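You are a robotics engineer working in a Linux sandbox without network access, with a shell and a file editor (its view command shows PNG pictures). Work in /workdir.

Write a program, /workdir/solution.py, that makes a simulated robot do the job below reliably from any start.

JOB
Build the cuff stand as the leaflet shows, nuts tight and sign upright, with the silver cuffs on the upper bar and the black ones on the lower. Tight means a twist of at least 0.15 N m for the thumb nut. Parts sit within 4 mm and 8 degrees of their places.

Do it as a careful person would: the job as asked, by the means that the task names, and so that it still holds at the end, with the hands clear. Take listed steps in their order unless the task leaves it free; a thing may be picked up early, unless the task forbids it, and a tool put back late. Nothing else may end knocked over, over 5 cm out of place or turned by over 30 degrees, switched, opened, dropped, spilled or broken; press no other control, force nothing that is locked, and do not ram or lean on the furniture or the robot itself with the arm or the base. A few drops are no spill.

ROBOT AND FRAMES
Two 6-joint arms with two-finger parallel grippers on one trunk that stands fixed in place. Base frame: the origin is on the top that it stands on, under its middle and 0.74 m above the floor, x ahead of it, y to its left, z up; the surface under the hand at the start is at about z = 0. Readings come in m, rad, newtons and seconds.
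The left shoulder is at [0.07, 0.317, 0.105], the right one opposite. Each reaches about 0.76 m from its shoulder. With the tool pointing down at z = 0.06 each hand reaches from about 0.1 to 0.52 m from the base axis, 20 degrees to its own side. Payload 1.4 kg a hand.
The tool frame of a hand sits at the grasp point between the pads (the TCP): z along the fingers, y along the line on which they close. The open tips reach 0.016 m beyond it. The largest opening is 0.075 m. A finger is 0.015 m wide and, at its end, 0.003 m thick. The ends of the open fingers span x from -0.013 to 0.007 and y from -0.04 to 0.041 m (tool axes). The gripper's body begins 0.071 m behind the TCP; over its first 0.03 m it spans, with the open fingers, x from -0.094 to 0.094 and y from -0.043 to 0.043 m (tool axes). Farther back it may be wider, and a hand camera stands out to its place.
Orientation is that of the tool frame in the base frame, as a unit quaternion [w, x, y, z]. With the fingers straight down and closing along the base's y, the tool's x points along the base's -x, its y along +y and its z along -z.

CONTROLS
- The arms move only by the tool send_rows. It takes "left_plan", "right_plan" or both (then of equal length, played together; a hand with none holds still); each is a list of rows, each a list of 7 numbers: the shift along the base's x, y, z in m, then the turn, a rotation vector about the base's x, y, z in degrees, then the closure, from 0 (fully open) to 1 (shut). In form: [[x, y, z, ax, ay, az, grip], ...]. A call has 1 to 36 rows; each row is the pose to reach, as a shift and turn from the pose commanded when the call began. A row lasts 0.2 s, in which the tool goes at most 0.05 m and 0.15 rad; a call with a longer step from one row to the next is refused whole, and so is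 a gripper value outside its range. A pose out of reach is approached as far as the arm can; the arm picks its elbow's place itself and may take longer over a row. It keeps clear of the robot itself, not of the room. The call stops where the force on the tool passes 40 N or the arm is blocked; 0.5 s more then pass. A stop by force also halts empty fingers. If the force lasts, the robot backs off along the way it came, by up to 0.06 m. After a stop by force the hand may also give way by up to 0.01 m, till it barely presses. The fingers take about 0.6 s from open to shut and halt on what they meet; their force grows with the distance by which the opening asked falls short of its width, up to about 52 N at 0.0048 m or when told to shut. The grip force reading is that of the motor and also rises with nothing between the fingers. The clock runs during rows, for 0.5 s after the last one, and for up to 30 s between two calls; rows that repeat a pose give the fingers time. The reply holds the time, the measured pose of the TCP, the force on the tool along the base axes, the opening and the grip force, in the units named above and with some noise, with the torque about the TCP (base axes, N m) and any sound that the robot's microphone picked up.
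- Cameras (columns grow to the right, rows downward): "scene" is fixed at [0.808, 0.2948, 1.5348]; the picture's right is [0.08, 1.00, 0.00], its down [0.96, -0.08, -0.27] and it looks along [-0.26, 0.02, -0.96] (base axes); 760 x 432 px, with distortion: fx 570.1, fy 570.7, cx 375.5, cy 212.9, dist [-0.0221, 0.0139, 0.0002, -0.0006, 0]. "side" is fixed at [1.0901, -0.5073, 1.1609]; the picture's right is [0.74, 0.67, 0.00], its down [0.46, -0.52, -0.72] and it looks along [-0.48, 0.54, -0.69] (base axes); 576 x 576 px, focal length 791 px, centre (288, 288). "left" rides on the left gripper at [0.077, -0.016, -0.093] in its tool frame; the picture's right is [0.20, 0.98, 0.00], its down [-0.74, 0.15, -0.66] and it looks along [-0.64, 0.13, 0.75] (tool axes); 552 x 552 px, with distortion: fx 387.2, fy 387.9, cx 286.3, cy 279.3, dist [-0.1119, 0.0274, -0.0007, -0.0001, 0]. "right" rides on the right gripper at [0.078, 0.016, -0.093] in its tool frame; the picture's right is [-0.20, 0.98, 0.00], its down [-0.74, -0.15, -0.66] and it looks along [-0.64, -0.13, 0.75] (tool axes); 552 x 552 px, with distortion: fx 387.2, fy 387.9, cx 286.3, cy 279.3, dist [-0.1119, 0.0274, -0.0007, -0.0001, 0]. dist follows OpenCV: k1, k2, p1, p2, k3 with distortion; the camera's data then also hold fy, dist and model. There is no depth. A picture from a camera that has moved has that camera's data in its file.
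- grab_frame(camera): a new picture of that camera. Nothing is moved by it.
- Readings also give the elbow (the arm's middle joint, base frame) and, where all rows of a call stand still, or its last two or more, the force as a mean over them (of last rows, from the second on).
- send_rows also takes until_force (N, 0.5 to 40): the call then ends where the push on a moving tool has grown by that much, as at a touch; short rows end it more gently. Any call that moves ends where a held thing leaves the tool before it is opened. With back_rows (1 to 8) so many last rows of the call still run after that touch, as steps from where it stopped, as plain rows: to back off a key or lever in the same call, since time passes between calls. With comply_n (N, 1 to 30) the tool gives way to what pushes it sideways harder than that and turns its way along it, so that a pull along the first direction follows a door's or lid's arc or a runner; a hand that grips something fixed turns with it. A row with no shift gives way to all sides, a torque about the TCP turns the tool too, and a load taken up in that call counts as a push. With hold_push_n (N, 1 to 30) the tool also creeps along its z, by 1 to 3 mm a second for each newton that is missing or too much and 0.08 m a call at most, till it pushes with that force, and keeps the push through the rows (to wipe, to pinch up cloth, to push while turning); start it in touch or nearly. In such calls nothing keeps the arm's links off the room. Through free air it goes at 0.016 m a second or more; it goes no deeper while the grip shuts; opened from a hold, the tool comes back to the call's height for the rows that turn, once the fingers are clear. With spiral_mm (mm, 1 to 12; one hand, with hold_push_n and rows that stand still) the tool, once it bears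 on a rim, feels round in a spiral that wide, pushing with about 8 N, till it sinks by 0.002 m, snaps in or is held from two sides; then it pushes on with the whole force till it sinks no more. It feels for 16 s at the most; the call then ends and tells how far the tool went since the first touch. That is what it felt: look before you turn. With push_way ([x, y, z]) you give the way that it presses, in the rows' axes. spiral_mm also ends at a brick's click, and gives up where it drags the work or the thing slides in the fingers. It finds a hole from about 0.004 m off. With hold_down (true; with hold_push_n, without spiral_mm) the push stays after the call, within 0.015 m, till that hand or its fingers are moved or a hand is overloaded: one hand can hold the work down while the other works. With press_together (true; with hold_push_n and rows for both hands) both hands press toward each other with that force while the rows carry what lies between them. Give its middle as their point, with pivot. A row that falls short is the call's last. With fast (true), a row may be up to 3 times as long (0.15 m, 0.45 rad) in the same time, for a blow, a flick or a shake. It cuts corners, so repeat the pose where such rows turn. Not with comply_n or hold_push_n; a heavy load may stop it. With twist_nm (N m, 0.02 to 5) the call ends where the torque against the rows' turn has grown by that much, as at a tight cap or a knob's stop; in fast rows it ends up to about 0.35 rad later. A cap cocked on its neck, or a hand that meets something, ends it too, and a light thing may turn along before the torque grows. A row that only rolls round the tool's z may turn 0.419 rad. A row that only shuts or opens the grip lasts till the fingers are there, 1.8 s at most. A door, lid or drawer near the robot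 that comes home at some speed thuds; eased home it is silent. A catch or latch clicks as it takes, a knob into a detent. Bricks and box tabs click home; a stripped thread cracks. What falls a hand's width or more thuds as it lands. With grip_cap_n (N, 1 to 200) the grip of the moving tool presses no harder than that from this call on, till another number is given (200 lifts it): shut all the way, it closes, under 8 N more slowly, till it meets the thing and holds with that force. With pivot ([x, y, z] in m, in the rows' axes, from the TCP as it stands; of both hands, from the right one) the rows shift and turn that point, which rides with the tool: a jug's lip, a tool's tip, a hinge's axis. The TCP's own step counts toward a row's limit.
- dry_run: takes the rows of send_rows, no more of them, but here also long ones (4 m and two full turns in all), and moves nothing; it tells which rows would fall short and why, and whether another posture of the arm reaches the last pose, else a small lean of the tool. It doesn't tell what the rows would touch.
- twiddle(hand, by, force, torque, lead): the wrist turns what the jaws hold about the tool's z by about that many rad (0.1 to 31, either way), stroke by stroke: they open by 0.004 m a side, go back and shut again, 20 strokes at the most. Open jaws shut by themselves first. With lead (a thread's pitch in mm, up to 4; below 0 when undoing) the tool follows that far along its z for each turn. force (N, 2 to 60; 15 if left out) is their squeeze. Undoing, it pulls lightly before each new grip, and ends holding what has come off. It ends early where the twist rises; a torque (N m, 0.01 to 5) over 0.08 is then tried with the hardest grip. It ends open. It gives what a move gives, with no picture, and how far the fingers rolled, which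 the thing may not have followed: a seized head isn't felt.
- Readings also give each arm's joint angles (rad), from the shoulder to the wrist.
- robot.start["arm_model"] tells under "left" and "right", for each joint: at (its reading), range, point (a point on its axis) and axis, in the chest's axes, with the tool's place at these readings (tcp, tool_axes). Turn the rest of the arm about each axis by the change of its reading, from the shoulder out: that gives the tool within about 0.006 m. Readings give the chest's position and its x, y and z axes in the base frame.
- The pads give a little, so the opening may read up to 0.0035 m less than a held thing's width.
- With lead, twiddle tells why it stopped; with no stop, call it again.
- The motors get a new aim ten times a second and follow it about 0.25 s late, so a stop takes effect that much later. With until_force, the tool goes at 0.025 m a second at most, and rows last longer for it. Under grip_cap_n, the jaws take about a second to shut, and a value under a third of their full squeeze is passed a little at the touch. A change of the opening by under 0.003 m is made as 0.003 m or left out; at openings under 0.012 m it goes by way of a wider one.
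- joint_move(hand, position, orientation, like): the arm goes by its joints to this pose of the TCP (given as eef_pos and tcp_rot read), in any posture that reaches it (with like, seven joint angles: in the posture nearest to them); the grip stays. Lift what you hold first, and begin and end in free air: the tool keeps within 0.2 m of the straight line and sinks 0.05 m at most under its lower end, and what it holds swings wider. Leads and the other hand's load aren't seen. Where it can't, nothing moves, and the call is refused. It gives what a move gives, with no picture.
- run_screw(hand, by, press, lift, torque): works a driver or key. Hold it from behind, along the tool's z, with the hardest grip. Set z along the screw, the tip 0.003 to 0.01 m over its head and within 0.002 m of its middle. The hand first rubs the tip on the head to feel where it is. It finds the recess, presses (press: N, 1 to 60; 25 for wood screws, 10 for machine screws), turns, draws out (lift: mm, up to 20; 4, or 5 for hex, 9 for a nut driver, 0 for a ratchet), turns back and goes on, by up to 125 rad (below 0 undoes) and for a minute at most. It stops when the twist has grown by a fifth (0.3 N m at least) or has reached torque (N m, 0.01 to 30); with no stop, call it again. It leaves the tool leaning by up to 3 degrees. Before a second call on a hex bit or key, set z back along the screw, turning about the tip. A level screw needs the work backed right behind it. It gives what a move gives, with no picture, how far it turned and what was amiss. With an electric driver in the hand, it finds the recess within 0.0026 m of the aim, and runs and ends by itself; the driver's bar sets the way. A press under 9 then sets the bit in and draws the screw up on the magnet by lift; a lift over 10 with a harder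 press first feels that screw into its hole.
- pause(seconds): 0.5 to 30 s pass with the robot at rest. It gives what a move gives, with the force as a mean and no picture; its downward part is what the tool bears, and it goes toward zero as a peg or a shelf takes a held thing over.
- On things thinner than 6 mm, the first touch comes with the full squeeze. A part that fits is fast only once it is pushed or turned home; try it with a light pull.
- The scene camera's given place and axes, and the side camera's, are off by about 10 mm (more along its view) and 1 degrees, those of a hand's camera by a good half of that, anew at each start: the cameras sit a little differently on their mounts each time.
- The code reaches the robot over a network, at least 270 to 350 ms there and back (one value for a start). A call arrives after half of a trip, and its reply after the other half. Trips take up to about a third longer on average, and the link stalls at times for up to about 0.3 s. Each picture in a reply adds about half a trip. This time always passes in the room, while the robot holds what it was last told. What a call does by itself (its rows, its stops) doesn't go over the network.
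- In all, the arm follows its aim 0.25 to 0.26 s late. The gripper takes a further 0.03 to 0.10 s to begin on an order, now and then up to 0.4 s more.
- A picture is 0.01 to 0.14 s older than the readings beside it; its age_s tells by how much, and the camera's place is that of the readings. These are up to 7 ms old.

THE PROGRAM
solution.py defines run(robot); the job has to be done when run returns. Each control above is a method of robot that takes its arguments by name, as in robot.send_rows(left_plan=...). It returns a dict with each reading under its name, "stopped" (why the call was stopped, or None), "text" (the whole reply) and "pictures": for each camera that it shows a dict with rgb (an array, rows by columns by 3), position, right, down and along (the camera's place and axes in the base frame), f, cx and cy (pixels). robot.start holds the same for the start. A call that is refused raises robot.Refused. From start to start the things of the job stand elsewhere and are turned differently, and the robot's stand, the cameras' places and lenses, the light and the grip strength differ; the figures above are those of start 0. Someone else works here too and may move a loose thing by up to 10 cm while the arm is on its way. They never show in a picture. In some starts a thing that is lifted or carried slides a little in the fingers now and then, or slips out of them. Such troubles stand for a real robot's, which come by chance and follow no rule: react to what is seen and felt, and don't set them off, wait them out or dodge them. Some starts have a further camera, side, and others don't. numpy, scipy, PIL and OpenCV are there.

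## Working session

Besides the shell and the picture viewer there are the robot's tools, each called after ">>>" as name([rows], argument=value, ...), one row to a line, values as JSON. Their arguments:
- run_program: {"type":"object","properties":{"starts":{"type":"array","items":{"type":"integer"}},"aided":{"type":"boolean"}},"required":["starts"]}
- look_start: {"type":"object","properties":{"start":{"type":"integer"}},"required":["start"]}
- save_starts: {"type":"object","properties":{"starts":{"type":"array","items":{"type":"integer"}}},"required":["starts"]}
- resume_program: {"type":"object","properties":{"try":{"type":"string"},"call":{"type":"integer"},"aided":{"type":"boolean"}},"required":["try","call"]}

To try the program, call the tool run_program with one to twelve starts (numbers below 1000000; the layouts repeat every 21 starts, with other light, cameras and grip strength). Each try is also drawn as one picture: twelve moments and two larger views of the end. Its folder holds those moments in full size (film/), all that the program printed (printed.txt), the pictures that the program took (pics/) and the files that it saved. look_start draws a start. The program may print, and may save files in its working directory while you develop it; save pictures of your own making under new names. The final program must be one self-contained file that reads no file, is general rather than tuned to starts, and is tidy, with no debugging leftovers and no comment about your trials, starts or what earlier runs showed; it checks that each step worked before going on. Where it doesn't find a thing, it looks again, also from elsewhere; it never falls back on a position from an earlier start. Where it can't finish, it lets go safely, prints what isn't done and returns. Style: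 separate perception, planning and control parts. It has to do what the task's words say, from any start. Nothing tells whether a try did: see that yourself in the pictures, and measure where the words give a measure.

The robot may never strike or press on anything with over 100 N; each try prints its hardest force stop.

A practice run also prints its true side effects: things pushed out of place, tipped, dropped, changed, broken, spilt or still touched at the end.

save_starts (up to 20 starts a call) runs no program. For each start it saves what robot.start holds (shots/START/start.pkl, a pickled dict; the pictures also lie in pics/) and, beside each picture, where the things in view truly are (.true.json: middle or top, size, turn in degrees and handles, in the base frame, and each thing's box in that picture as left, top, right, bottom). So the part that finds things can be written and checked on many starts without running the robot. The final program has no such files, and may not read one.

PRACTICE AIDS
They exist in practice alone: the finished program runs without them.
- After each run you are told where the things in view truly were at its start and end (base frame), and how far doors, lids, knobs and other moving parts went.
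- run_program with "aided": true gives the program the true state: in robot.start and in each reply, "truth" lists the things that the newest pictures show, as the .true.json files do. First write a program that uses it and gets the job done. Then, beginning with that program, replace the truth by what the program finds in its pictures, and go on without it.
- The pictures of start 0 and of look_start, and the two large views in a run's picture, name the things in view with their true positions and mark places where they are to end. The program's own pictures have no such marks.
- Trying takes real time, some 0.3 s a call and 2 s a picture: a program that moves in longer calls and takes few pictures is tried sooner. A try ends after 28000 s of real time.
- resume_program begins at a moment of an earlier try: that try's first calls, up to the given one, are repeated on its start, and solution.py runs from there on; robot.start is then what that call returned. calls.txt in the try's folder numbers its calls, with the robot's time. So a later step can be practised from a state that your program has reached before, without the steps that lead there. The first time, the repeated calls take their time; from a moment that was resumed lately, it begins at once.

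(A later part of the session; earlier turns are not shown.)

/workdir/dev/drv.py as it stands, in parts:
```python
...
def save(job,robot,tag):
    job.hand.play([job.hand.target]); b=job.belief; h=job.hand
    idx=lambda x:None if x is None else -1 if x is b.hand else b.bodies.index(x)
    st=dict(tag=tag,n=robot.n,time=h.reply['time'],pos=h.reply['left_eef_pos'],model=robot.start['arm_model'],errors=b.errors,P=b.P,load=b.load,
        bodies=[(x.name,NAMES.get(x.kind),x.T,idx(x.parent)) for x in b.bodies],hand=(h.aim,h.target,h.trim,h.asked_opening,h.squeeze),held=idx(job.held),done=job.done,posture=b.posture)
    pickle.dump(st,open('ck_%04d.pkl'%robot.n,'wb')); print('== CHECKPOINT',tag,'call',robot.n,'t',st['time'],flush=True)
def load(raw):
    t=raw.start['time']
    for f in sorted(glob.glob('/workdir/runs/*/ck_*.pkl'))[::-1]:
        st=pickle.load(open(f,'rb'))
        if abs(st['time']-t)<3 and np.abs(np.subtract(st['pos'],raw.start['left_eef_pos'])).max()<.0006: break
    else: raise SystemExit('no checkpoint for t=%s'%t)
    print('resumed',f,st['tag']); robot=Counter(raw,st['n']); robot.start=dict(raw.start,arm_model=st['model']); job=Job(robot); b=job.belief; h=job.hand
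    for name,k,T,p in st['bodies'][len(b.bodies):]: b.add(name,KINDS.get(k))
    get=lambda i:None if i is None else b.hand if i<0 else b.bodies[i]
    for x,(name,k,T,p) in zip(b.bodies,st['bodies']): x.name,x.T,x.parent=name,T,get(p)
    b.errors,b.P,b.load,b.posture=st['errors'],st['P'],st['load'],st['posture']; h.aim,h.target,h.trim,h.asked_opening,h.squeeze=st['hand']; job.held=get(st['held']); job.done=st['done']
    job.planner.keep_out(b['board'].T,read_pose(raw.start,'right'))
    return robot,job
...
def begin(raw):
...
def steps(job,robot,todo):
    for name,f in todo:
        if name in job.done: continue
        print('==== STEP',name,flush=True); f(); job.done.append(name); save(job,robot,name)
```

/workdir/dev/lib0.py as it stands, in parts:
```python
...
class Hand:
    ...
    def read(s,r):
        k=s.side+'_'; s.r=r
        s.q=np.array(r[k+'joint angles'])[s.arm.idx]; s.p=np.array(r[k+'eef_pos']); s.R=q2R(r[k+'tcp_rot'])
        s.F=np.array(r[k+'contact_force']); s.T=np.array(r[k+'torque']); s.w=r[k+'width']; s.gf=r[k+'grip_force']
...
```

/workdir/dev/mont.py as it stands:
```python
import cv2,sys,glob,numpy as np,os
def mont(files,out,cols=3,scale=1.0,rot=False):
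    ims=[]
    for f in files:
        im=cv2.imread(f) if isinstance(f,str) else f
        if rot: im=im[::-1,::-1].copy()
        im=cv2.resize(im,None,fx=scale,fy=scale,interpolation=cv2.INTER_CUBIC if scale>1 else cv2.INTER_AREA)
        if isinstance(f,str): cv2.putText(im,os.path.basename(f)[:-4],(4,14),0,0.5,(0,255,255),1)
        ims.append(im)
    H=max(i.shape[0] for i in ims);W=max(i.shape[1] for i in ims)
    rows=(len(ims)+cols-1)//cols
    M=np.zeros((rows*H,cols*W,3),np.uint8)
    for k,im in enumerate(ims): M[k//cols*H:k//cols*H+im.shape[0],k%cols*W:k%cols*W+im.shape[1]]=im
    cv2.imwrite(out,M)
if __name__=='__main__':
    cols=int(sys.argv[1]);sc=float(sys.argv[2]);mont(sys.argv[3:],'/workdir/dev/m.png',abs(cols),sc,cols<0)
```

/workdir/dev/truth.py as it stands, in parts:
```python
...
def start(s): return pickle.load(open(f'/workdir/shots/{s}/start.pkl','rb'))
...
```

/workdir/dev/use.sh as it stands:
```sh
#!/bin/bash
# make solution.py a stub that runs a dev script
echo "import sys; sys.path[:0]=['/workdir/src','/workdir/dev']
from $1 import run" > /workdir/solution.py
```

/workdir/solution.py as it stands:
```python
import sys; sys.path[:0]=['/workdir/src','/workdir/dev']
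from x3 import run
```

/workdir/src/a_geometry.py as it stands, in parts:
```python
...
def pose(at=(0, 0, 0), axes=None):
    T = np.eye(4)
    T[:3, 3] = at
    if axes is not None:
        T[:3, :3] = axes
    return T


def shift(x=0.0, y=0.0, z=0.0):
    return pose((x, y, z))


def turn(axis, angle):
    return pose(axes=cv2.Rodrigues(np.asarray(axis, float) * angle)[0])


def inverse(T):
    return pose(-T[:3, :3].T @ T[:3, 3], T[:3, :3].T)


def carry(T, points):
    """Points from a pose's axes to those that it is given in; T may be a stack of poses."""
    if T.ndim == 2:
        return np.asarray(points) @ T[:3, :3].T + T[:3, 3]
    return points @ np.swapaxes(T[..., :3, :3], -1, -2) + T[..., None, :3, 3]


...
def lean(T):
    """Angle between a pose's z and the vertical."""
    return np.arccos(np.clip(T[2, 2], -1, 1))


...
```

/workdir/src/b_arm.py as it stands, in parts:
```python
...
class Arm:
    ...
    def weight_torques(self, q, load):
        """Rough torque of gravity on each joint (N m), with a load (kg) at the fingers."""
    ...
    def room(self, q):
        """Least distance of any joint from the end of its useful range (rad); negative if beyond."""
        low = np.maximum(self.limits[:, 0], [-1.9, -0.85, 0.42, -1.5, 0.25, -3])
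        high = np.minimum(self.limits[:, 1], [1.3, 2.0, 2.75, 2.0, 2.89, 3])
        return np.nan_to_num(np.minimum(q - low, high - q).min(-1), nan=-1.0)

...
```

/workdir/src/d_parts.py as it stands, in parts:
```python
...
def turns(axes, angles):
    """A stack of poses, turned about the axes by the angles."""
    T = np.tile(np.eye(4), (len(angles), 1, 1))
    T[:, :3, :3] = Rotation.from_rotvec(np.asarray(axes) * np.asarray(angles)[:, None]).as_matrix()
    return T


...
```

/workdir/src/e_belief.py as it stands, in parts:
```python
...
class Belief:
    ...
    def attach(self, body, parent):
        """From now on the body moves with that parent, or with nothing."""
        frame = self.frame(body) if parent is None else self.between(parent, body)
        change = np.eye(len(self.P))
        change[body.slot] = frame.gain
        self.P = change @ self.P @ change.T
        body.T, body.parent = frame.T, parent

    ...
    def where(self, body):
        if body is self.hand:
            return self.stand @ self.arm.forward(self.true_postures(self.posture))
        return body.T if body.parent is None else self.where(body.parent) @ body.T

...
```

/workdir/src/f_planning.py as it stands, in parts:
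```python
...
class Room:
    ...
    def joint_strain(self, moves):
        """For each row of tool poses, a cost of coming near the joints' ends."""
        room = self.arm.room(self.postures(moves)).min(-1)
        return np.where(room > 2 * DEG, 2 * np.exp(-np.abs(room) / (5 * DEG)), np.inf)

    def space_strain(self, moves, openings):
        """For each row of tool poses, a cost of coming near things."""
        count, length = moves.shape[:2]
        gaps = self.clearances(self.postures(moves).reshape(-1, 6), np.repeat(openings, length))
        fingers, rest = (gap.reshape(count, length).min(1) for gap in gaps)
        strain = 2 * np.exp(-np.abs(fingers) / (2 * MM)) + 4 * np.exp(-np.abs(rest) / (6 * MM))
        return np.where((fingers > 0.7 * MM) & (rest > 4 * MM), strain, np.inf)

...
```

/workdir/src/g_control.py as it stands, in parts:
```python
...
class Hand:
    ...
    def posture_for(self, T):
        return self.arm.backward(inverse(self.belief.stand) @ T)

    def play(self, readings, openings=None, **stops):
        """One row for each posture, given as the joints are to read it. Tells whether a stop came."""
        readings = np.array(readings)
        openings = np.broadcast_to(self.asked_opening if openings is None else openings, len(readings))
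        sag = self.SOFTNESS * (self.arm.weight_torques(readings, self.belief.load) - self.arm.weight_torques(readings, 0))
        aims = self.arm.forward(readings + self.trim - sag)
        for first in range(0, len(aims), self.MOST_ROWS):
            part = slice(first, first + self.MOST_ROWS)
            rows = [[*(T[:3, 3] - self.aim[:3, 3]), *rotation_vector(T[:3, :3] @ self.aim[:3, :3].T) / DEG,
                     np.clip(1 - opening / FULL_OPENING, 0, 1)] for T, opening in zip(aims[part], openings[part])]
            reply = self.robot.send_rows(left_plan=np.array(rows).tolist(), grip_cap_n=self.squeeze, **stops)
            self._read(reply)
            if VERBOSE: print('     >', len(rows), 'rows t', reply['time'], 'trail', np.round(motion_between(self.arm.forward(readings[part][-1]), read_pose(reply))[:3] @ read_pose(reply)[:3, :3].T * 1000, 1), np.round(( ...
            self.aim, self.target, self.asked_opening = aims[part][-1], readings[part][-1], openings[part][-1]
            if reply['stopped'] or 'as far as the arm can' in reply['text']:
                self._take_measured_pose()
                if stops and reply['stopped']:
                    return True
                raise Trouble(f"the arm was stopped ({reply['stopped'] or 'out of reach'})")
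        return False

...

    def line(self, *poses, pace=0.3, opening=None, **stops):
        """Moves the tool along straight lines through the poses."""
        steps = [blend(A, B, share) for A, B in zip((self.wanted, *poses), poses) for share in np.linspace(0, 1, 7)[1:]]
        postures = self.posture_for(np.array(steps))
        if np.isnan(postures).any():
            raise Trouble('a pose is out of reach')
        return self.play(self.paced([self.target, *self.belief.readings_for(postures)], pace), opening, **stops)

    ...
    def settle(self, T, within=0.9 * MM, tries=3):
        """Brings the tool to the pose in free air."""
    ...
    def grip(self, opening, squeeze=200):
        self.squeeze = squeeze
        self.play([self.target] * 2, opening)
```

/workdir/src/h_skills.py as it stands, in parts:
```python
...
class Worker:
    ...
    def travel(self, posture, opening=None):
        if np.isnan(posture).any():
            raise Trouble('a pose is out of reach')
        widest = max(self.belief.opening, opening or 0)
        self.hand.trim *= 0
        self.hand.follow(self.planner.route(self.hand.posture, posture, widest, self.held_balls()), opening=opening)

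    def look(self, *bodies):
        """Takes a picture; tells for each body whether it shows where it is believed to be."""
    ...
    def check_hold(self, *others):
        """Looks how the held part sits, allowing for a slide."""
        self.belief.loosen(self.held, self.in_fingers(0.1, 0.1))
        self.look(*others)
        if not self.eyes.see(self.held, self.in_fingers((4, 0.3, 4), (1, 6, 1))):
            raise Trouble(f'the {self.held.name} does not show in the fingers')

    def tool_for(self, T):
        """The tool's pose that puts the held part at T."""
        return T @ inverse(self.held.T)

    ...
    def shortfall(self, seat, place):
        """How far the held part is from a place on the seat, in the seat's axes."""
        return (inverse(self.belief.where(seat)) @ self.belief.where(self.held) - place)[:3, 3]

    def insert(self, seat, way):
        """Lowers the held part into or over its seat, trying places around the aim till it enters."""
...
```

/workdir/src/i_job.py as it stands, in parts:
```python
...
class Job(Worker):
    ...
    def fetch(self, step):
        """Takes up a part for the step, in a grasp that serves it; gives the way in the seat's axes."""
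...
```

>>> resume_program(try="019_start13", call=101, aided=true)

```text
start 13: the program ran to its end; ended at 373 s after 87 calls; force stops 0; side effects: none; picture: runs/020_start13/film.png
truly, at the start (base frame, m): stand base middle [0.348, 0.412, 0.022], turned 91.0 degrees; short post middle [0.361, 0.64, 0.019], turned -73.0 degrees; velvet bar middle [0.336, 0.086, 0.032], turned 90.0 degrees; black polish cuff middle [0.524, 0.191, 0.04], turned -94.0 degrees; black polish cuff middle [0.535, 0.094, 0.04], turned -34.0 degrees; tall post middle [0.29, 0.682, 0.019], turned -15.0 degrees; velvet bar middle [0.396, 0.142, 0.032], turned 91.0 degrees; silver cuff middle [0.423, 0.725, 0.04], turned 158.0 degrees; silver cuff middle [0.473, 0.822, 0.04], turned 37.0 degrees; cream sign middle [0.502, 0.483, 0.037], turned 91.0 degrees; thumb nut middle [0.557, 0.272, 0.015], turned 175.0 degrees; thumb nut middle [0.462, 0.282, 0.015], turned 133.0 degrees; boxed cuff middle [0.285, -0.295, 0.034], turned 180.0 degrees; green work board middle [0.408, 0.412, 0.005], turned 91.0 degrees; boxed cuff middle [0.285, -0.39, 0.034], turned 180.0 degrees; sign holder middle [0.502, 0.483, 0.016], turned 91.0 degrees
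truly, at the end (base frame, m): stand base middle [0.353, 0.392, 0.022], turned -22.0 degrees; short post middle [0.344, 0.372, 0.084], turned 68.0 degrees; velvet bar middle [0.345, 0.371, 0.118], turned 159.0 degrees; black polish cuff middle [0.524, 0.191, 0.04], turned -94.0 degrees; black polish cuff middle [0.535, 0.094, 0.04], turned -34.0 degrees; tall post middle [0.373, 0.44, 0.126], turned -23.0 degrees; velvet bar middle [0.373, 0.44, 0.203], turned 158.0 degrees; silver cuff middle [0.423, 0.725, 0.04], turned 158.0 degrees; silver cuff middle [0.473, 0.822, 0.04], turned 37.0 degrees; cream sign middle [0.329, 0.334, 0.048], turned -22.0 degrees; thumb nut middle [0.557, 0.272, 0.015], turned 175.0 degrees; thumb nut middle [0.462, 0.282, 0.015], turned 133.0 degrees; boxed cuff middle [0.285, -0.295, 0.034], turned 180.0 degrees; boxed cuff middle [0.285, -0.39, 0.034], turned 180.0 degrees; green work board middle [0.408, 0.412, 0.005], turned 91.0 degrees; sign holder middle [0.502, 0.483, 0.016], turned 90.0 degrees
-0.1 -0.4] F [-2.0, 0.7, -4.2] T [0.01, -0.08, -0.02] w 0.0442 51.0
    PIC 175
      see bar True share 0.87 n 269 off [ 2.2  0.4  0.9 -0.  -0.  -0.3] sd [1.  0.8 0.8 1.  0.6 0.9]
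     > 21 rows t 353.0 trail [1.5 0.2 2.2] [ 0.1  0.3 -0.7  0.2  0.1 -0.3] F [1.4, 0.2, 1.1] T [-0.04, 0.02, -0.02] w 0.0442 51.6
    PIC 177
      see tall post True share 0.91 n 229 off [-2.  -0.2 -0.8  0.1 -0.3 -0.7] sd [1.8 1.2 1.1 0.2 0.9 0.9]
      see bar True share 0.83 n 269 off [ 0.4  0.1  0.3  0.  -0.1  0.1] sd [0.3 0.3 0.3 0.5 0.2 0.2]
     > 3 rows t 356.6 trail [-0.5 -0.8  0.6] [ 0.2  0.2 -0.4  0.5  0.3  0.2] F [3.9, 0.7, 3.3] T [0.02, 0.11, 0.02] w 0.0442 50.9
     > 2 rows t 357.9 trail [-0.3 -0.   0.1] [ 0.2  0.2 -0.2  0.3  0.4  0.2] F [2.0, -0.5, 2.2] T [-0.03, 0.12, 0.02] w 0.0442 51.1
    PIC 180
      see tall post True share 0.93 n 205 off [-0.9 -0.2  0.1 -0.   0.3 -0.5] sd [1.5 1.  0.7 0.2 0.6 0.7]
      see bar True share 0.85 n 269 off [ 0.2  0.1  0.2  0.  -0.1  0. ] sd [0.2 0.2 0.2 0.4 0.1 0.1]
near 0 0 [-0.51 -0.57  0.1 ]
     > 4 rows t 361.6 trail [ 0.3 -0.2 -0.9] [ 0.2  0.2 -0.   0.1  0.3  0.3] F [3.3, 1.9, 2.7] T [0.0, 0.11, 0.02] w 0.0442 51.3
entered [ 0.2   0.06 -1.07]
     > 8 rows t 364.1 trail [0.2 1.2 2.9] [-0.1 -0.2 -0.3 -0.1  0.3  0.1] F [1.8, -0.2, 7.8] T [-0.23, 0.16, -0.05] w 0.0442 51.1
home [-0.29  1.55 -0.02]
    PIC 183
      see tall post True share 0.89 n 167 off [-0.4 -0.3  0.4 -0.2  0.1 -0.3] sd [1.4 1.  0.7 0.2 0.5 0.7]
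      see bar True share 0.81 n 250 off [0.2 0.1 0.2 0.  0.  0. ] sd [0.2 0.2 0.2 0.4 0.1 0.1]
home [0.18 0.56 0.02]
     > 2 rows t 367.3 trail [1.2 0.5 1. ] [ 0.1 -0.5  0.5 -1.   0.2  0.1] F [-3.6, -1.4, -4.5] T [-0.03, -0.01, 0.02] w 0.0442 50.9
     > 2 rows t 368.5 trail [ 0.3  0.4 -0.5] [-0.1 -0.2  0.3 -0.4 -0.2 -0.1] F [0.9, -0.9, 0.3] T [0.0, 0.03, -0.01] w 0.0552 0.1
     > 5 rows t 370.5 trail [ 1.7  0.9 -0.8] [-0.1  0.   0.3 -0.6 -0.2 -0.1] F [-0.2, 1.1, -2.9] T [0.02, -0.07, -0.03] w 0.0552 0.0
    PIC 187
      see fingers None share 0.91 n 150 off [-0.2  0.   0.1  0.  -0.   0. ] 
      see base True share 0.95 n 64 off [-0.7  0.1 -0.1  0.   0.1 -0.1] sd [1.  0.9 0.5 0.1 0.1 0.1]
      see upper bar True share 0.84 n 328 off [ 1.1 -0.8  1.   0.2  0.2 -0.1] sd [1.7 1.5 1.6 2.  2.  2.1]
fitted [ 0.89 -0.78  0.91  0.17  0.12 -0.01]
     > 1 rows t 373.0 trail [ 1.7  0.9 -0.7] [-0.2 -0.   0.4 -0.7 -0.3 -0.2] F [0.8, 0.1, -2.3] T [0.08, -0.01, -0.05] w 0.0552 0.1
== CHECKPOINT upper bar call 188 t 373.0
```

```bash
cd /workdir; grep -n "near\|entered\|home\|STEP\|CHECK\|direct\|detour\|fitted" runs/020_start13/printed.txt
```

```text
2:==== STEP tall post
3:direct inf
4:detour 3.0914725664358746
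29:direct 1.5120020910623426
53:near 0 0 [ 0.05 -0.68 -0.13]
55:entered [0.99 1.02 2.1 ]
57:home [ 1.15  1.07 -1.41]
61:home [ 1.66  0.78 -0.5 ]
69:fitted [-0.06  0.62  0.25 -0.17  0.21  0.57]
71:== CHECKPOINT tall post call 139 t 278.2
72:==== STEP lower bar
73:direct 0.7014600587278094
95:near 0 0 [-0.08 -0.08 -0.  ]
97:entered [1.52 0.25 5.02]
105:near -1 0 [ 0.45 -0.53  0.2 ]
107:entered [ 1.37 -0.01  1.31]
109:home [ 0.23  0.33 -0.43]
114:home [ 0.61 -0.23  0.09]
122:fitted [-0.33  0.63  0.5  -0.53 -0.1   0.22]
124:== CHECKPOINT lower bar call 167 t 331.2
125:==== STEP upper bar
126:direct 2.970865703221607
147:near 0 0 [-0.51 -0.57  0.1 ]
149:entered [ 0.2   0.06 -1.07]
151:home [-0.29  1.55 -0.02]
155:home [0.18 0.56 0.02]
163:fitted [ 0.89 -0.78  0.91  0.17  0.12 -0.01]
165:== CHECKPOINT upper bar call 188 t 373.0
```

View /workdir/runs/020_start13/film.png

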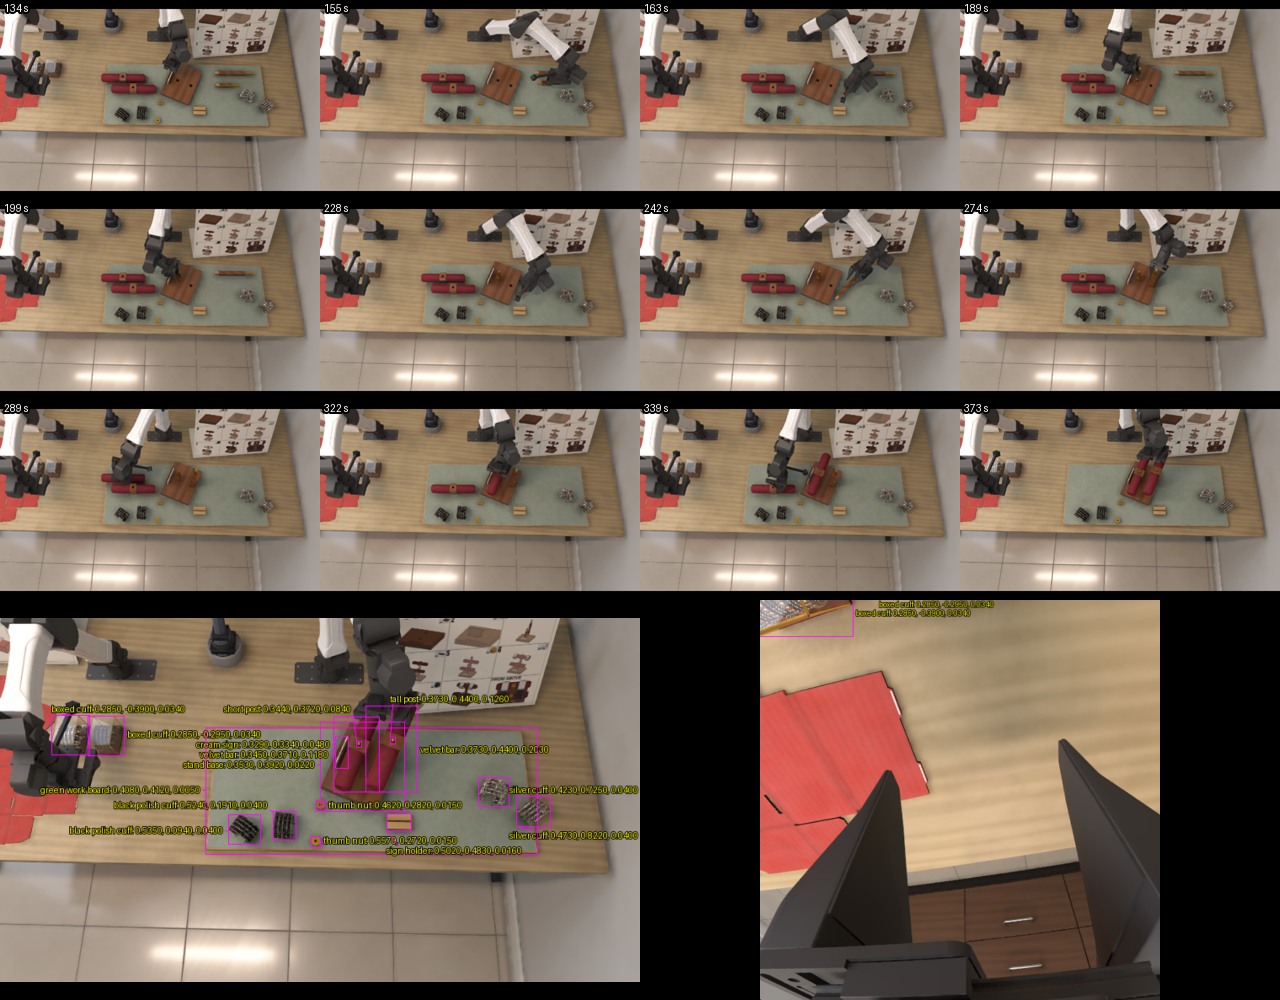

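```bash
cd /workdir; cat > dev/x4.py <<'E'
from drv import *
def run(raw):
    robot,job=begin(raw); b,hand=job.belief,job.hand
    step=LEAFLET[5]; seat=b[step.seat]
    def get():
        way=job.fetch(step); pickle.dump(way,open('/workdir/dev/way.pkl','wb'))
        job.travel(hand.posture_for(job.tool_for(b.where(seat)@way[0]))); job.check_hold(seat)
    steps(job,robot,[('nut held',get)])
    way=pickle.load(open('/workdir/dev/way.pkl','rb')); above,near,_,home=way
    def tool(place,lower=0.): return job.tool_for(b.where(seat)@shift(z=-lower)@place)
    def tz():
        return [(t['centre'],t['yaw'],t['tilt']) for t in robot.truth if t['name']=='thumb nut']
    print('tilt',180-lean(hand.T)/DEG, job.held.T)
    hand.settle(tool(near),.5*MM); job.check_hold(seat); hand.settle(tool(near),.5*MM)
    for d in (0,3,6,9,12):
        hand.line(tool(near,d*MM),pace=.1); job.check_hold(seat); print('d',d,job.shortfall(seat,home)*1000,tz())
    save(job,robot,'nut on')
E
dev/use.sh x4
```

```text
(no output)
```

>>> resume_program(try="020_start13", call=188, aided=true)

```text
start 13: the program crashed; ended at 373 s after 0 calls; force stops 0; side effects: none; picture: runs/021_start13/film.png
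truly, at the start (base frame, m): stand base middle [0.348, 0.412, 0.022], turned 91.0 degrees; short post middle [0.361, 0.64, 0.019], turned -73.0 degrees; velvet bar middle [0.336, 0.086, 0.032], turned 90.0 degrees; black polish cuff middle [0.524, 0.191, 0.04], turned -94.0 degrees; black polish cuff middle [0.535, 0.094, 0.04], turned -34.0 degrees; tall post middle [0.29, 0.682, 0.019], turned -15.0 degrees; velvet bar middle [0.396, 0.142, 0.032], turned 91.0 degrees; silver cuff middle [0.423, 0.725, 0.04], turned 158.0 degrees; silver cuff middle [0.473, 0.822, 0.04], turned 37.0 degrees; cream sign middle [0.502, 0.483, 0.037], turned 91.0 degrees; thumb nut middle [0.557, 0.272, 0.015], turned 175.0 degrees; thumb nut middle [0.462, 0.282, 0.015], turned 133.0 degrees; boxed cuff middle [0.285, -0.295, 0.034], turned 180.0 degrees; green work board middle [0.408, 0.412, 0.005], turned 91.0 degrees; boxed cuff middle [0.285, -0.39, 0.034], turned 180.0 degrees; sign holder middle [0.502, 0.483, 0.016], turned 91.0 degrees
truly, at the end (base frame, m): stand base middle [0.353, 0.392, 0.022], turned -22.0 degrees; short post middle [0.344, 0.372, 0.084], turned 68.0 degrees; velvet bar middle [0.345, 0.371, 0.118], turned 159.0 degrees; black polish cuff middle [0.524, 0.191, 0.04], turned -94.0 degrees; black polish cuff middle [0.535, 0.094, 0.04], turned -34.0 degrees; tall post middle [0.373, 0.44, 0.126], turned -22.0 degrees; velvet bar middle [0.373, 0.441, 0.203], turned 158.0 degrees; silver cuff middle [0.423, 0.725, 0.04], turned 158.0 degrees; silver cuff middle [0.473, 0.822, 0.04], turned 37.0 degrees; cream sign middle [0.329, 0.334, 0.048], turned -22.0 degrees; thumb nut middle [0.557, 0.272, 0.015], turned 175.0 degrees; thumb nut middle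 [0.462, 0.282, 0.015], turned 133.0 degrees; boxed cuff middle [0.285, -0.295, 0.034], turned 180.0 degrees; boxed cuff middle [0.285, -0.39, 0.034], turned 180.0 degrees; green work board middle [0.408, 0.412, 0.005], turned 91.0 degrees; sign holder middle [0.502, 0.483, 0.016], turned 90.0 degrees
no checkpoint for t=373.0
```

```bash
cd /workdir; python3 - <<'E'
p='dev/drv.py'; s=open(p).read()
s=s.replace(".max()<.0006: break",".max()<.004: break")
s=s.replace("print('resumed',f,st['tag']);","print('resumed',f,st['tag'],np.subtract(st['pos'],raw.start['left_eef_pos'])*1000);")
open(p,'w').write(s)
E
tail -3 runs/020_start13/calls.txt | cut -c1-200
```

```text
186 370.5 s send_rows
187 370.9 s grab_frame
188 373.0 s send_rows
```

>>> resume_program(try="020_start13", call=188, aided=true)

```text
start 13: the program ran to its end; ended at 421 s after 28 calls; force stops 0; side effects: cs nut0 is still touched; picture: runs/022_start13/film.png
truly, at the start (base frame, m): stand base middle [0.348, 0.412, 0.022], turned 91.0 degrees; short post middle [0.361, 0.64, 0.019], turned -73.0 degrees; velvet bar middle [0.336, 0.086, 0.032], turned 90.0 degrees; black polish cuff middle [0.524, 0.191, 0.04], turned -94.0 degrees; black polish cuff middle [0.535, 0.094, 0.04], turned -34.0 degrees; tall post middle [0.29, 0.682, 0.019], turned -15.0 degrees; velvet bar middle [0.396, 0.142, 0.032], turned 91.0 degrees; silver cuff middle [0.423, 0.725, 0.04], turned 158.0 degrees; silver cuff middle [0.473, 0.822, 0.04], turned 37.0 degrees; cream sign middle [0.502, 0.483, 0.037], turned 91.0 degrees; thumb nut middle [0.557, 0.272, 0.015], turned 175.0 degrees; thumb nut middle [0.462, 0.282, 0.015], turned 133.0 degrees; boxed cuff middle [0.285, -0.295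, 0.034], turned 180.0 degrees; green work board middle [0.408, 0.412, 0.005], turned 91.0 degrees; boxed cuff middle [0.285, -0.39, 0.034], turned 180.0 degrees; sign holder middle [0.502, 0.483, 0.016], turned 91.0 degrees
truly, at the end (base frame, m): stand base middle [0.353, 0.392, 0.022], turned -22.0 degrees; short post middle [0.348, 0.372, 0.084], turned 68.0 degrees; velvet bar middle [0.35, 0.372, 0.118], turned 159.0 degrees; black polish cuff middle [0.524, 0.191, 0.04], turned -94.0 degrees; black polish cuff middle [0.535, 0.094, 0.04], turned -34.0 degrees; tall post middle [0.373, 0.44, 0.126], turned -22.0 degrees; velvet bar middle [0.373, 0.441, 0.203], turned 158.0 degrees; silver cuff middle [0.423, 0.725, 0.04], turned 158.0 degrees; silver cuff middle [0.473, 0.822, 0.04], turned 37.0 degrees; cream sign middle [0.329, 0.334, 0.048], turned -22.0 degrees; thumb nut middle [0.354, 0.37, 0.157], turned 171.0 degrees; thumb nut middle [0.462, 0.282, 0.015], turned 133.0 degrees; boxed cuff middle [0.285, -0.295, 0.034], turned 180.0 degrees; boxed cuff middle [0.285, -0.39, 0.034], turned 180.0 degrees; green work board middle [0.408, 0.412, 0.005], turned 91.0 degrees; sign holder middle [0.503, 0.483, 0.016], turned 90.0 degrees
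     > 3 rows t 408.7 trail [ 0.3 -1.3  1.6] [ 0.4 -0.1 -0.2  0.1  0.3  0.1] F [2.3, 2.6, 5.3] T [-0.02, 0.11, -0.03] w 0.0228 29.3
    PIC 209
      see base True share 0.94 n 78 off [-0.1 -0.6 -0.1 -0.1  0.  -0.1] sd [0.6 0.5 0.3 0.1 0.1 0.1]
      see short post False share 0.70 n 8 off [-0.  0.  0. -0. -0.  0.] sd [0.4 1.  0.3 0.5 0.2 0.5]
      see nut True share 0.90 n 70 off [-0.  -0.  -0.  -0.   0.2 -0. ] sd [0.4 0.2 0.3 0.4 0.3 0.9]
d 3 [ 0.83 -1.16 10.93] [([0.345, 0.369, 0.157], 159.0, 1), ([0.462, 0.282, 0.015], 133.0, 0)]
     > 3 rows t 411.6 trail [ 3.5 -0.4  4.6] [ 0.4 -0.7  0.  -1.1  0.2  0.1] F [1.5, 0.0, 9.6] T [-0.02, 0.13, -0.01] w 0.0228 29.1
    PIC 211
      see base True share 0.94 n 70 off [-0.9 -0.1 -0.7 -0.1  0.2  0. ] sd [0.7 0.6 0.4 0.1 0.1 0.1]
      see short post False share 0.61 n 10 off [ 0.1  0.6  0.   0.5  0.1 -0. ] sd [0.4 1.  0.3 0.5 0.2 0.5]
      see nut True share 0.90 n 71 off [ 0.1  0.1  0.1 -0.   0.1  0. ] sd [0.4 0.2 0.3 0.3 0.3 0.9]
d 6 [ 4.45  0.68 10.77] [([0.349, 0.369, 0.157], 159.0, 2), ([0.462, 0.282, 0.015], 133.0, 0)]
     > 3 rows t 414.6 trail [ 5.8 -0.1  6.8] [ 0.4 -0.8 -0.1 -1.6  0.1  0.1] F [-0.6, -0.6, 12.6] T [-0.01, 0.16, -0.02] w 0.0228 28.1
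    PIC 213
      see base True share 0.94 n 67 off [-0.8 -0.2 -0.7 -0.1  0.2  0. ] sd [0.6 0.5 0.3 0.1 0.1 0.1]
      see short post False share 0.00 n 0 off [0. 0. 0. 0. 0. 0.] sd [0.4 1.  0.3 0.5 0.2 0.5]
      see (tight) None share 0.37 n 69 off [-0.4 -0.2  0.5  0.  -0.   0. ] 
      see nut True share 0.92 n 69 off [ 0.2  0.   0.9  1.3 -5.8  0. ] sd [0.4 0.2 0.3 0.3 0.3 0.9]
d 9 [ 6.4   2.26 10.36] [([0.351, 0.37, 0.157], 163.0, 4), ([0.462, 0.282, 0.015], 133.0, 0)]
     > 9 rows t 418.7 trail [ 9.1  0.7 10.1] [ 0.2 -0.9 -0.2 -2.6 -0.2  0.4] F [-1.9, -0.3, 13.6] T [-0.11, 0.21, 0.05] w 0.0221 30.1
    PIC 215
      see base True share 0.61 n 52 off [-1.9 -0.3 -1.1 -0.1  0.3  0.1] sd [0.8 0.8 0.5 0.1 0.1 0.1]
      see short post False share 0.22 n 26 off [ 0.1  1.3  1.2 -0.1  0.1 -0.1] sd [0.4 1.1 0.3 0.5 0.2 0.5]
      see (tight) None share 0.50 n 62 off [-0.7 -0.3  0.4  0.1 -0.1 -0. ] 
      see nut True share 0.96 n 67 off [ 0.7  0.1  1.   1.1 -4.3 -0.1] sd [1.1 0.4 0.6 0.6 0.5 1.3]
d 12 [ 9.49  3.79 10.37] [([0.354, 0.37, 0.157], 171.0, 2), ([0.462, 0.282, 0.015], 133.0, 0)]
     > 1 rows t 421.3 trail [ 9.3  0.4 10.1] [ 0.3 -0.9 -0.2 -2.6 -0.2  0.4] F [-2.3, -0.2, 13.3] T [-0.07, 0.18, 0.01] w 0.0221 29.8
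== CHECKPOINT nut on call 216 t 421.3
```

```bash
cd /workdir; head -40 runs/022_start13/printed.txt | cut -c1-200; python3 dev/ov.py 22 3 1 $(grep PIC runs/022_start13/printed.txt | awk '{print $2}' | sed -n '1,6p')
```

```text
resumed /workdir/runs/020_start13/ck_0188.pkl upper bar [ 0.1 -0.7  0. ]
==== STEP nut held
direct 1.6306012146829634
     > 18 rows t 379.3 trail [ 0.8 -1.8  0.5] [ 0.1  0.4 -0.8  0.6 -0.5 -0.2] F [-8.3, 1.4, -0.2] T [-0.07, 0.05, -0.04] w 0.0379 0.0
    PIC 190
      see fingers None share 0.92 n 107 off [ 0.  0.  0. -0.  0.  0.] 
      see nut True share 0.93 n 102 off [-0.3  0.1  0.8 -0.1  0.2 -0. ] sd [1.1 1.2 0.7 0.2 0.3 1.9]
     > 4 rows t 382.1 trail [-1.  -0.5  1.1] [ 0.1 -0.3  0.3 -0.1  0.   0. ] F [-0.2, -0.5, 2.4] T [-0.01, 0.05, -0.02] w 0.0379 0.0
     > 2 rows t 383.5 trail [ 0.2 -0.4  0.5] [ 0.  -0.1  0.1 -0.1  0.  -0. ] F [-8.8, 0.0, -1.1] T [-0.01, -0.05, 0.0] w 0.0379 0.2
     > 4 rows t 385.1 trail [ 0.5 -0.6  0.8] [ 0.1  0.2 -0.5  0.5  0.   0.2] F [-5.3, 0.5, -1.6] T [0.0, 0.04, 0.04] w 0.0379 0.0
     > 2 rows t 387.0 trail [ 2.3 -0.3  1. ] [ 0.   0.5 -1.   0.5  0.   0.2] F [4.0, -0.4, 3.0] T [0.01, 0.12, -0.02] w 0.0228 29.2
     > 5 rows t 389.0 trail [ 1.4 -0.9 -1.5] [ 0.1  0.6 -0.7  0.4  0.1  0.2] F [-5.5, 0.6, -3.0] T [-0.02, -0.08, 0.02] w 0.0228 29.7
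    PIC 196
      see nut True share 0.99 n 70 off [-0.6 -0.1  0.6 -0.1  0.3  0. ] sd [1.  0.5 0.8 0.9 0.6 1. ]
     > 14 rows t 394.0 trail [ 2.5 -0.3  0.1] [ 0.3  0.1 -0.  -0.5  0.3  0.3] F [4.7, 1.0, 3.1] T [0.02, 0.0, 0.03] w 0.0228 29.0
    PIC 198
      see base True share 0.96 n 80 off [-0.3  0.   0.   0.   0.  -0.1] sd [0.9 0.9 0.5 0.1 0.1 0.2]
      see short post False share 0.45 n 40 off [ 0.   0.8  0.5 -0.2  0.  -0. ] sd [0.4 1.  0.3 0.5 0.2 0.5]
      see nut True share 0.94 n 70 off [ 0.   0.   0.  -0.1  0.2  0.1] sd [0.6 0.3 0.4 0.6 0.4 0.9]
     > 1 rows t 396.5 trail [ 2.2 -0.8 -0. ] [ 0.4  0.   0.1 -0.6  0.3  0.4] F [3.7, 0.3, 2.7] T [0.04, -0.03, 0.03] w 0.0228 29.2
== CHECKPOINT nut held call 199 t 396.5
tilt 24.53936754703986 [[ 0.89  0.22 -0.41  0.  ]
 [ 0.24 -0.97 -0.   -0.  ]
 [-0.4  -0.1  -0.91  0.01]
 [ 0.    0.    0.    1.  ]]
     > 3 rows t 398.0 trail [ 0.  -0.4  0. ] [ 0.1 -0.1  0.1 -0.1  0.2  0.3] F [3.0, 1.3, 2.2] T [0.01, 0.08, 0.06] w 0.0228 28.8
    PIC 201
      see base True share 0.97 n 69 off [-0.1  0.2  0.   0.  -0.  -0. ] sd [0.7 0.6 0.4 0.1 0.1 0.1]
      see short post False share 0.00 n 0 off [0. 0. 0. 0. 0. 0.] sd [0.4 1.  0.3 0.5 0.2 0.5]
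      see nut True share 0.93 n 70 off [-0.   0.  -0.   0.   0.1 -0. ] sd [0.5 0.3 0.4 0.4 0.3 0.9]
     > 2 rows t 400.5 trail [-0.6  0.4 -0.6] [-0.  -0.3  0.4 -0.3  0.1  0.1] F [1.3, -0.3, -1.7] T [0.02, 0.04, 0.04] w 0.0228 28.9
     > 2 rows t 401.8 trail [1.7 0.8 1.4] [-0.1  0.4 -0.6  0.1 -0.  -0. ] F [-3.2, -1.8, -3.5] T [0.04, -0.01, 0.09] w 0.0228 29.1
     > 2 rows t 403.1 trail [ 0.6  0.1 -0.2] [ 0.1  0.2 -0.2  0.1  0.1 -0.1] F [2.7, 0.5, 1.2] T [0.01, 0.02, 0.02] w 0.0228 29.0
     > 2 rows t 404.4 trail [ 0.5 -0.4  0.5] [ 0.2  0.2 -0.3  0.2  0.1 -0.1] F [3.4, 1.6, 0.6] T [0.04, 0.02, 0.03] w 0.0228 29.5
     > 2 rows t 405.9 trail [ 0.4 -0.5  0.5] [ 0.2  0.2 -0.3  0.2  0.1 -0.1] F [2.3, 0.8, 1.2] T [0.02, -0.03, -0.02] w 0.0228 29.3
    PIC 207
      see base True share 0.93 n 78 off [ 0.2 -0.6  0.1 -0.1 -0.  -0.2] sd [0.7 0.6 0.4 0.1 0.1 0.1]
      see short post False share 0.00 n 0 off [0. 0. 0. 0. 0. 0.] sd [0.4 1.  0.3 0.5 0.2 0.5]
      see nut True share 0.96 n 70 off [-0.1 -0.  -0.   0.   0.1  0. ] sd [0.5 0.2 0.4 0.4 0.3 0.9]
d 0 [ 0.38 -0.43 12.42] [([0.345, 0.37, 0.158], 159.0, 1), ([0.462, 0.282, 0.015], 133.0, 0)]
```

View /workdir/dev/m.png

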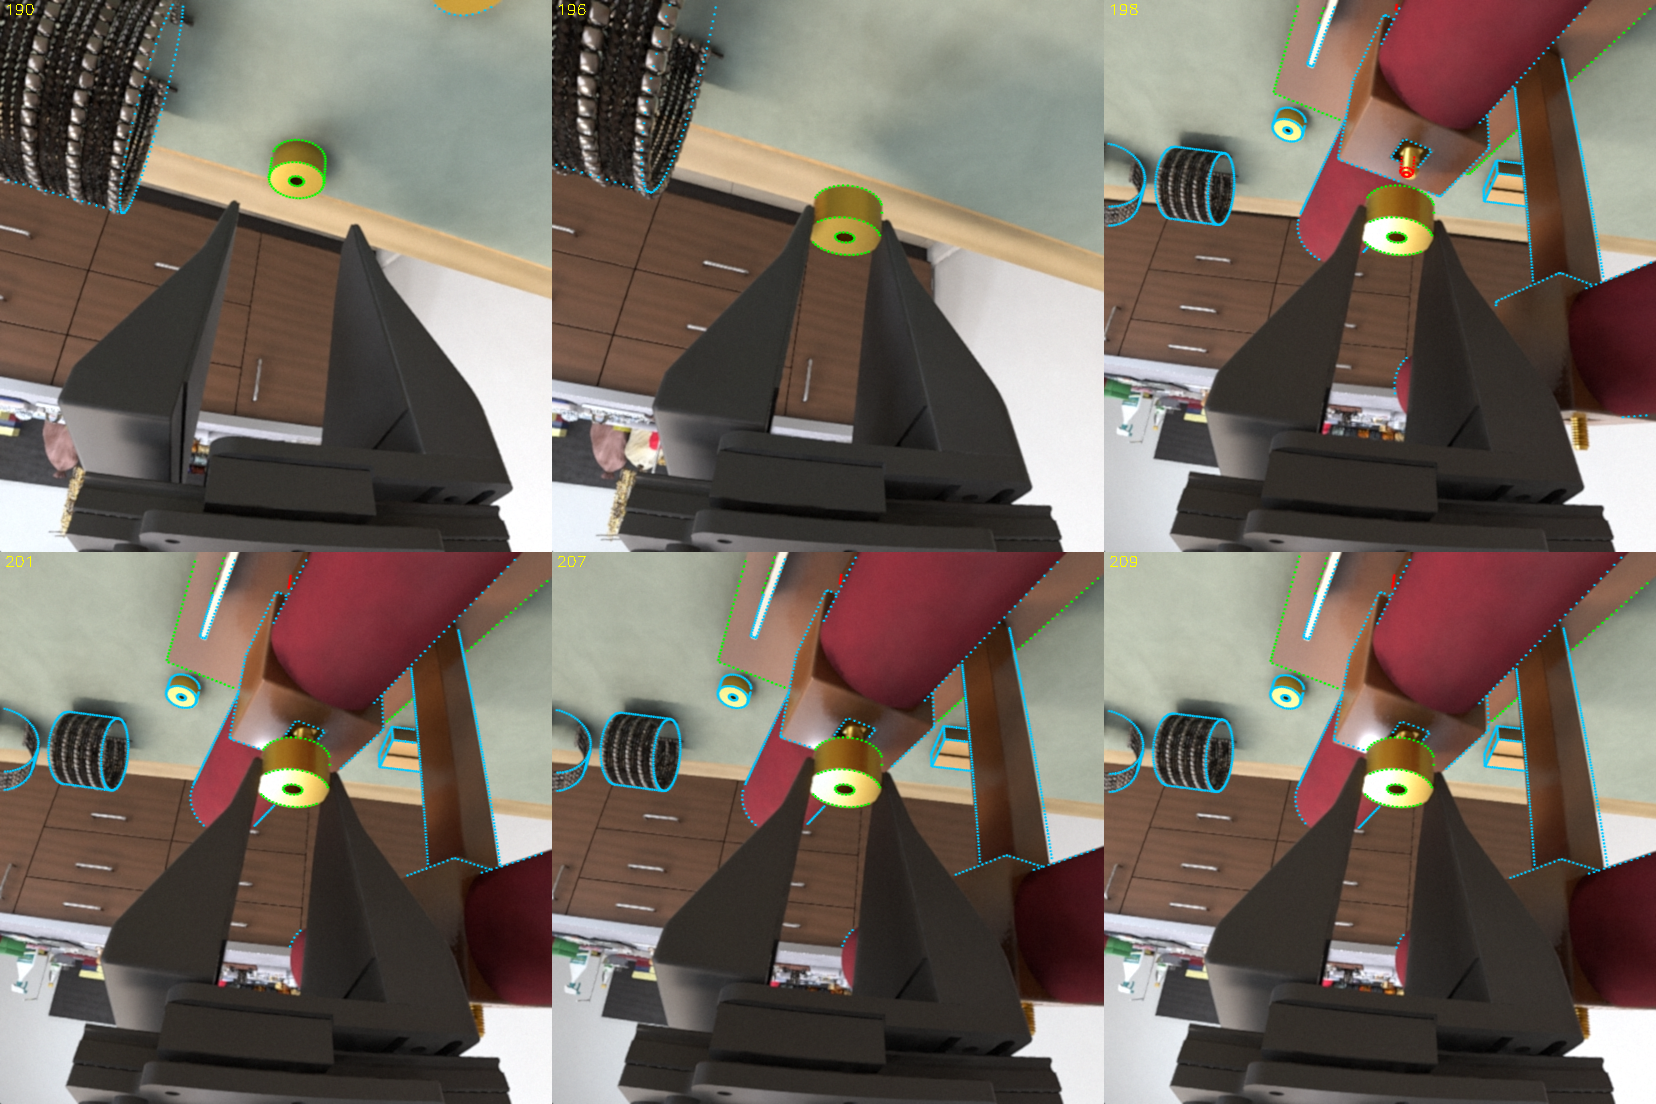

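```bash
cd /workdir; python3 - <<'E'
p='src/g_control.py'; s=open(p).read()
s=s.replace("""        sag = self.SOFTNESS * (self.arm.weight_torques(readings, self.belief.load) - self.arm.weight_torques(readings, 0))
""","""        load = self.belief.load - push / 9.81
        sag = self.SOFTNESS * (self.arm.weight_torques(readings, load) - self.arm.weight_torques(readings, 0))
""")
s=s.replace("def play(self, readings, openings=None, **stops):","def play(self, readings, openings=None, push=0.0, **stops):")
s=s.replace("def line(self, *poses, pace=0.3, opening=None, **stops):","def line(self, *poses, pace=0.3, opening=None, push=0.0, **stops):")
s=s.replace("pace), opening, **stops)","pace), opening, push, **stops)")
open(p,'w').write(s)
E
cat > dev/x4.py <<'E'
from drv import *
def run(raw):
    robot,job=begin(raw); b,hand=job.belief,job.hand
    seat=b['short post']; bar=b['lower bar']; nut=job.held
    def tz():
        return [(t['name'][:5],t['centre'],t['yaw'],t['tilt']) for t in robot.truth if t['name'] in('thumb nut','short post') and t['centre'][2]>.03]
    job.check_hold(seat,bar)
    top=pose(carry(b.where(bar),[0,0,.023+.010+.0061]))
    G=inverse(top)@job.tool_for(pose(top[:3,3],b.where(nut)[:3,:3]))
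    ang=np.arange(180,-180,-6)*DEG; tools=top@turns(Z,ang)@G; room=job.planner.room()
    good=room.joint_strain(tools[:,None])<1; good[good]=room.space_strain(tools[good][:,None],np.full(good.sum(),.036))<2
    print(np.round(ang[good]/DEG)); ang=ang[good]; a0,a1=ang.max(),max(ang.min(),ang.max()-120*DEG)
    at=lambda a,z=0: shift(z=z)@top@turn(Z,a)@G
    job.travel(hand.posture_for(at(a0,.012))); job.check_hold(seat,bar); print(tz())
    top=pose(carry(b.where(bar),[0,0,.023+.010+.0061])); print(top[:3,3])
    hand.settle(at(a0,.002),.6*MM); job.check_hold(seat,bar); print(tz())
    hand.line(at(a0,-.001),pace=.1,push=2); job.check_hold(bar); print(tz())
    for A in np.array_split(np.linspace(a0,a1,13)[1:],3):
        hand.line(*[at(a,-.001) for a in A],pace=.5,push=2); job.check_hold(bar); print(tz())
    b.load=0; hand.grip(.034); job.held=None; b.attach(nut,seat); job.look(); print(tz())
    robot.pause(seconds=1); job.look(); print(tz())
    pickle.dump((top,G,a0,a1),open('/workdir/dev/way.pkl','wb'))
    save(job,robot,'nut on')
E
```

```text
(no output)
```

>>> resume_program(try="022_start13", call=199, aided=true)

```text
start 13: the program ran to its end; ended at 432 s after 19 calls; force stops 0; side effects: none; picture: runs/023_start13/film.png
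truly, at the start (base frame, m): stand base middle [0.348, 0.412, 0.022], turned 91.0 degrees; short post middle [0.361, 0.64, 0.019], turned -73.0 degrees; velvet bar middle [0.336, 0.086, 0.032], turned 90.0 degrees; black polish cuff middle [0.524, 0.191, 0.04], turned -94.0 degrees; black polish cuff middle [0.535, 0.094, 0.04], turned -34.0 degrees; tall post middle [0.29, 0.682, 0.019], turned -15.0 degrees; velvet bar middle [0.396, 0.142, 0.032], turned 91.0 degrees; silver cuff middle [0.423, 0.725, 0.04], turned 158.0 degrees; silver cuff middle [0.473, 0.822, 0.04], turned 37.0 degrees; cream sign middle [0.502, 0.483, 0.037], turned 91.0 degrees; thumb nut middle [0.557, 0.272, 0.015], turned 175.0 degrees; thumb nut middle [0.462, 0.282, 0.015], turned 133.0 degrees; boxed cuff middle [0.285, -0.295, 0.034], turned 180.0 degrees; green work board middle [0.408, 0.412, 0.005], turned 91.0 degrees; boxed cuff middle [0.285, -0.39, 0.034], turned 180.0 degrees; sign holder middle [0.502, 0.483, 0.016], turned 91.0 degrees
truly, at the end (base frame, m): stand base middle [0.353, 0.392, 0.022], turned -22.0 degrees; short post middle [0.344, 0.372, 0.084], turned 66.0 degrees; velvet bar middle [0.344, 0.372, 0.118], turned 156.0 degrees; black polish cuff middle [0.524, 0.191, 0.04], turned -94.0 degrees; black polish cuff middle [0.535, 0.094, 0.04], turned -34.0 degrees; tall post middle [0.373, 0.44, 0.126], turned -22.0 degrees; velvet bar middle [0.373, 0.441, 0.203], turned 158.0 degrees; silver cuff middle [0.423, 0.725, 0.04], turned 158.0 degrees; silver cuff middle [0.473, 0.822, 0.04], turned 37.0 degrees; cream sign middle [0.329, 0.334, 0.048], turned -22.0 degrees; thumb nut middle [0.344, 0.372, 0.153], turned 137.0 degrees; thumb nut middle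 [0.462, 0.282, 0.015], turned 133.0 degrees; boxed cuff middle [0.285, -0.295, 0.034], turned 180.0 degrees; boxed cuff middle [0.285, -0.39, 0.034], turned 180.0 degrees; green work board middle [0.408, 0.412, 0.005], turned 91.0 degrees; sign holder middle [0.502, 0.483, 0.016], turned 90.0 degrees
 -0.   0.   0.1  0. ] sd [0.4 0.2 0.3 0.3 0.3 0.9]
[('short', [0.344, 0.371, 0.084], 68.0, 0), ('thumb', [0.344, 0.371, 0.155], -105.0, 1)]
     > 12 rows t 415.4 trail [-1.3 -0.1 -2.2] [-0.1  0.   0.4  0.1  0.   0.7] F [3.9, 0.0, -0.5] T [0.03, 0.02, 0.07] w 0.0228 29.0
    PIC 209
      see lower bar False share 0.18 n 277 off [-0.  -1.2 -0.7 -0.2  0.1 -0.1] sd [0.7 0.6 0.5 0.3 0.2 0.2]
      see nut True share 0.86 n 70 off [ 0.  -0.  -0.  -0.   0.3  0. ] sd [0.4 0.2 0.3 0.3 0.3 0.9]
[('short', [0.344, 0.371, 0.084], 66.0, 1), ('thumb', [0.344, 0.37, 0.153], -144.0, 1)]
     > 12 rows t 420.1 trail [-2.4 -0.3 -2.7] [ 0.1 -0.1  0.5  0.1  0.4  0.4] F [5.3, 0.3, 2.4] T [-0.03, 0.06, 0.09] w 0.0228 28.8
    PIC 211
      see base True share 0.83 n 70 off [-0.3 -0.3 -0.2  0.   0.1  0. ] sd [0.9 0.8 0.5 0.1 0.1 0.2]
      see lower bar False share 0.28 n 190 off [ 0.2 -0.2  0.1  0.1  0.  -0.1] sd [0.4 0.2 0.4 0.3 0.1 0.2]
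      see nut True share 0.93 n 71 off [ 0.   0.   0.  -0.   0.3  0. ] sd [0.4 0.2 0.3 0.3 0.3 0.9]
[('short', [0.344, 0.371, 0.084], 66.0, 1), ('thumb', [0.343, 0.37, 0.153], 176.0, 1)]
     > 12 rows t 425.1 trail [-2.4  1.3 -1.9] [ 0.1 -0.3  0.6 -0.2  0.9  0.7] F [4.4, 0.6, 1.3] T [0.08, 0.05, 0.12] w 0.0228 28.8
    PIC 213
      see base True share 0.97 n 71 off [-0.4  0.7  0.1  0.   0.   0. ] sd [0.9 0.9 0.4 0.1 0.1 0.1]
      see lower bar False share 0.36 n 119 off [-0.1 -0.3 -0.   0.1  0.  -0. ] sd [0.4 0.2 0.3 0.3 0.1 0.1]
      see nut True share 0.93 n 70 off [ 0.2  0.   0.  -0.1  0.4  0. ] sd [0.4 0.2 0.3 0.3 0.3 0.9]
[('short', [0.343, 0.372, 0.084], 66.0, 1), ('thumb', [0.343, 0.371, 0.153], 137.0, 1)]
     > 2 rows t 427.5 trail [-0.4  0.3 -0.8] [ 0.1 -0.3  0.5 -0.5  0.5  0.7] F [2.7, 0.8, 1.6] T [0.06, 0.06, 0.05] w 0.0338 0.1
    PIC 215
      see fingers None share 0.92 n 107 off [-0.  0.  0. -0.  0.  0.] 
      see base True share 0.95 n 69 off [-0.1  0.1  0.  -0.  -0.  -0.1] sd [0.5 0.4 0.3 0.1 0.1 0.1]
[('short', [0.344, 0.372, 0.084], 66.0, 0), ('thumb', [0.344, 0.372, 0.153], 137.0, 0)]
    PIC 217
      see fingers None share 0.92 n 107 off [-0.  0.  0. -0.  0.  0.] 
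      see base True share 0.95 n 69 off [-0.  -0.   0.1 -0.  -0.  -0.1] sd [0.3 0.2 0.2 0.1 0.1 0.1]
[('short', [0.344, 0.372, 0.084], 66.0, 0), ('thumb', [0.344, 0.372, 0.153], 137.0, 0)]
     > 1 rows t 432.2 trail [-0.5  0.3 -0.9] [ 0.1 -0.3  0.5 -0.5  0.5  0.7] F [2.4, 0.6, 2.4] T [0.04, 0.04, 0.02] w 0.0338 0.1
== CHECKPOINT nut on call 218 t 432.2
```

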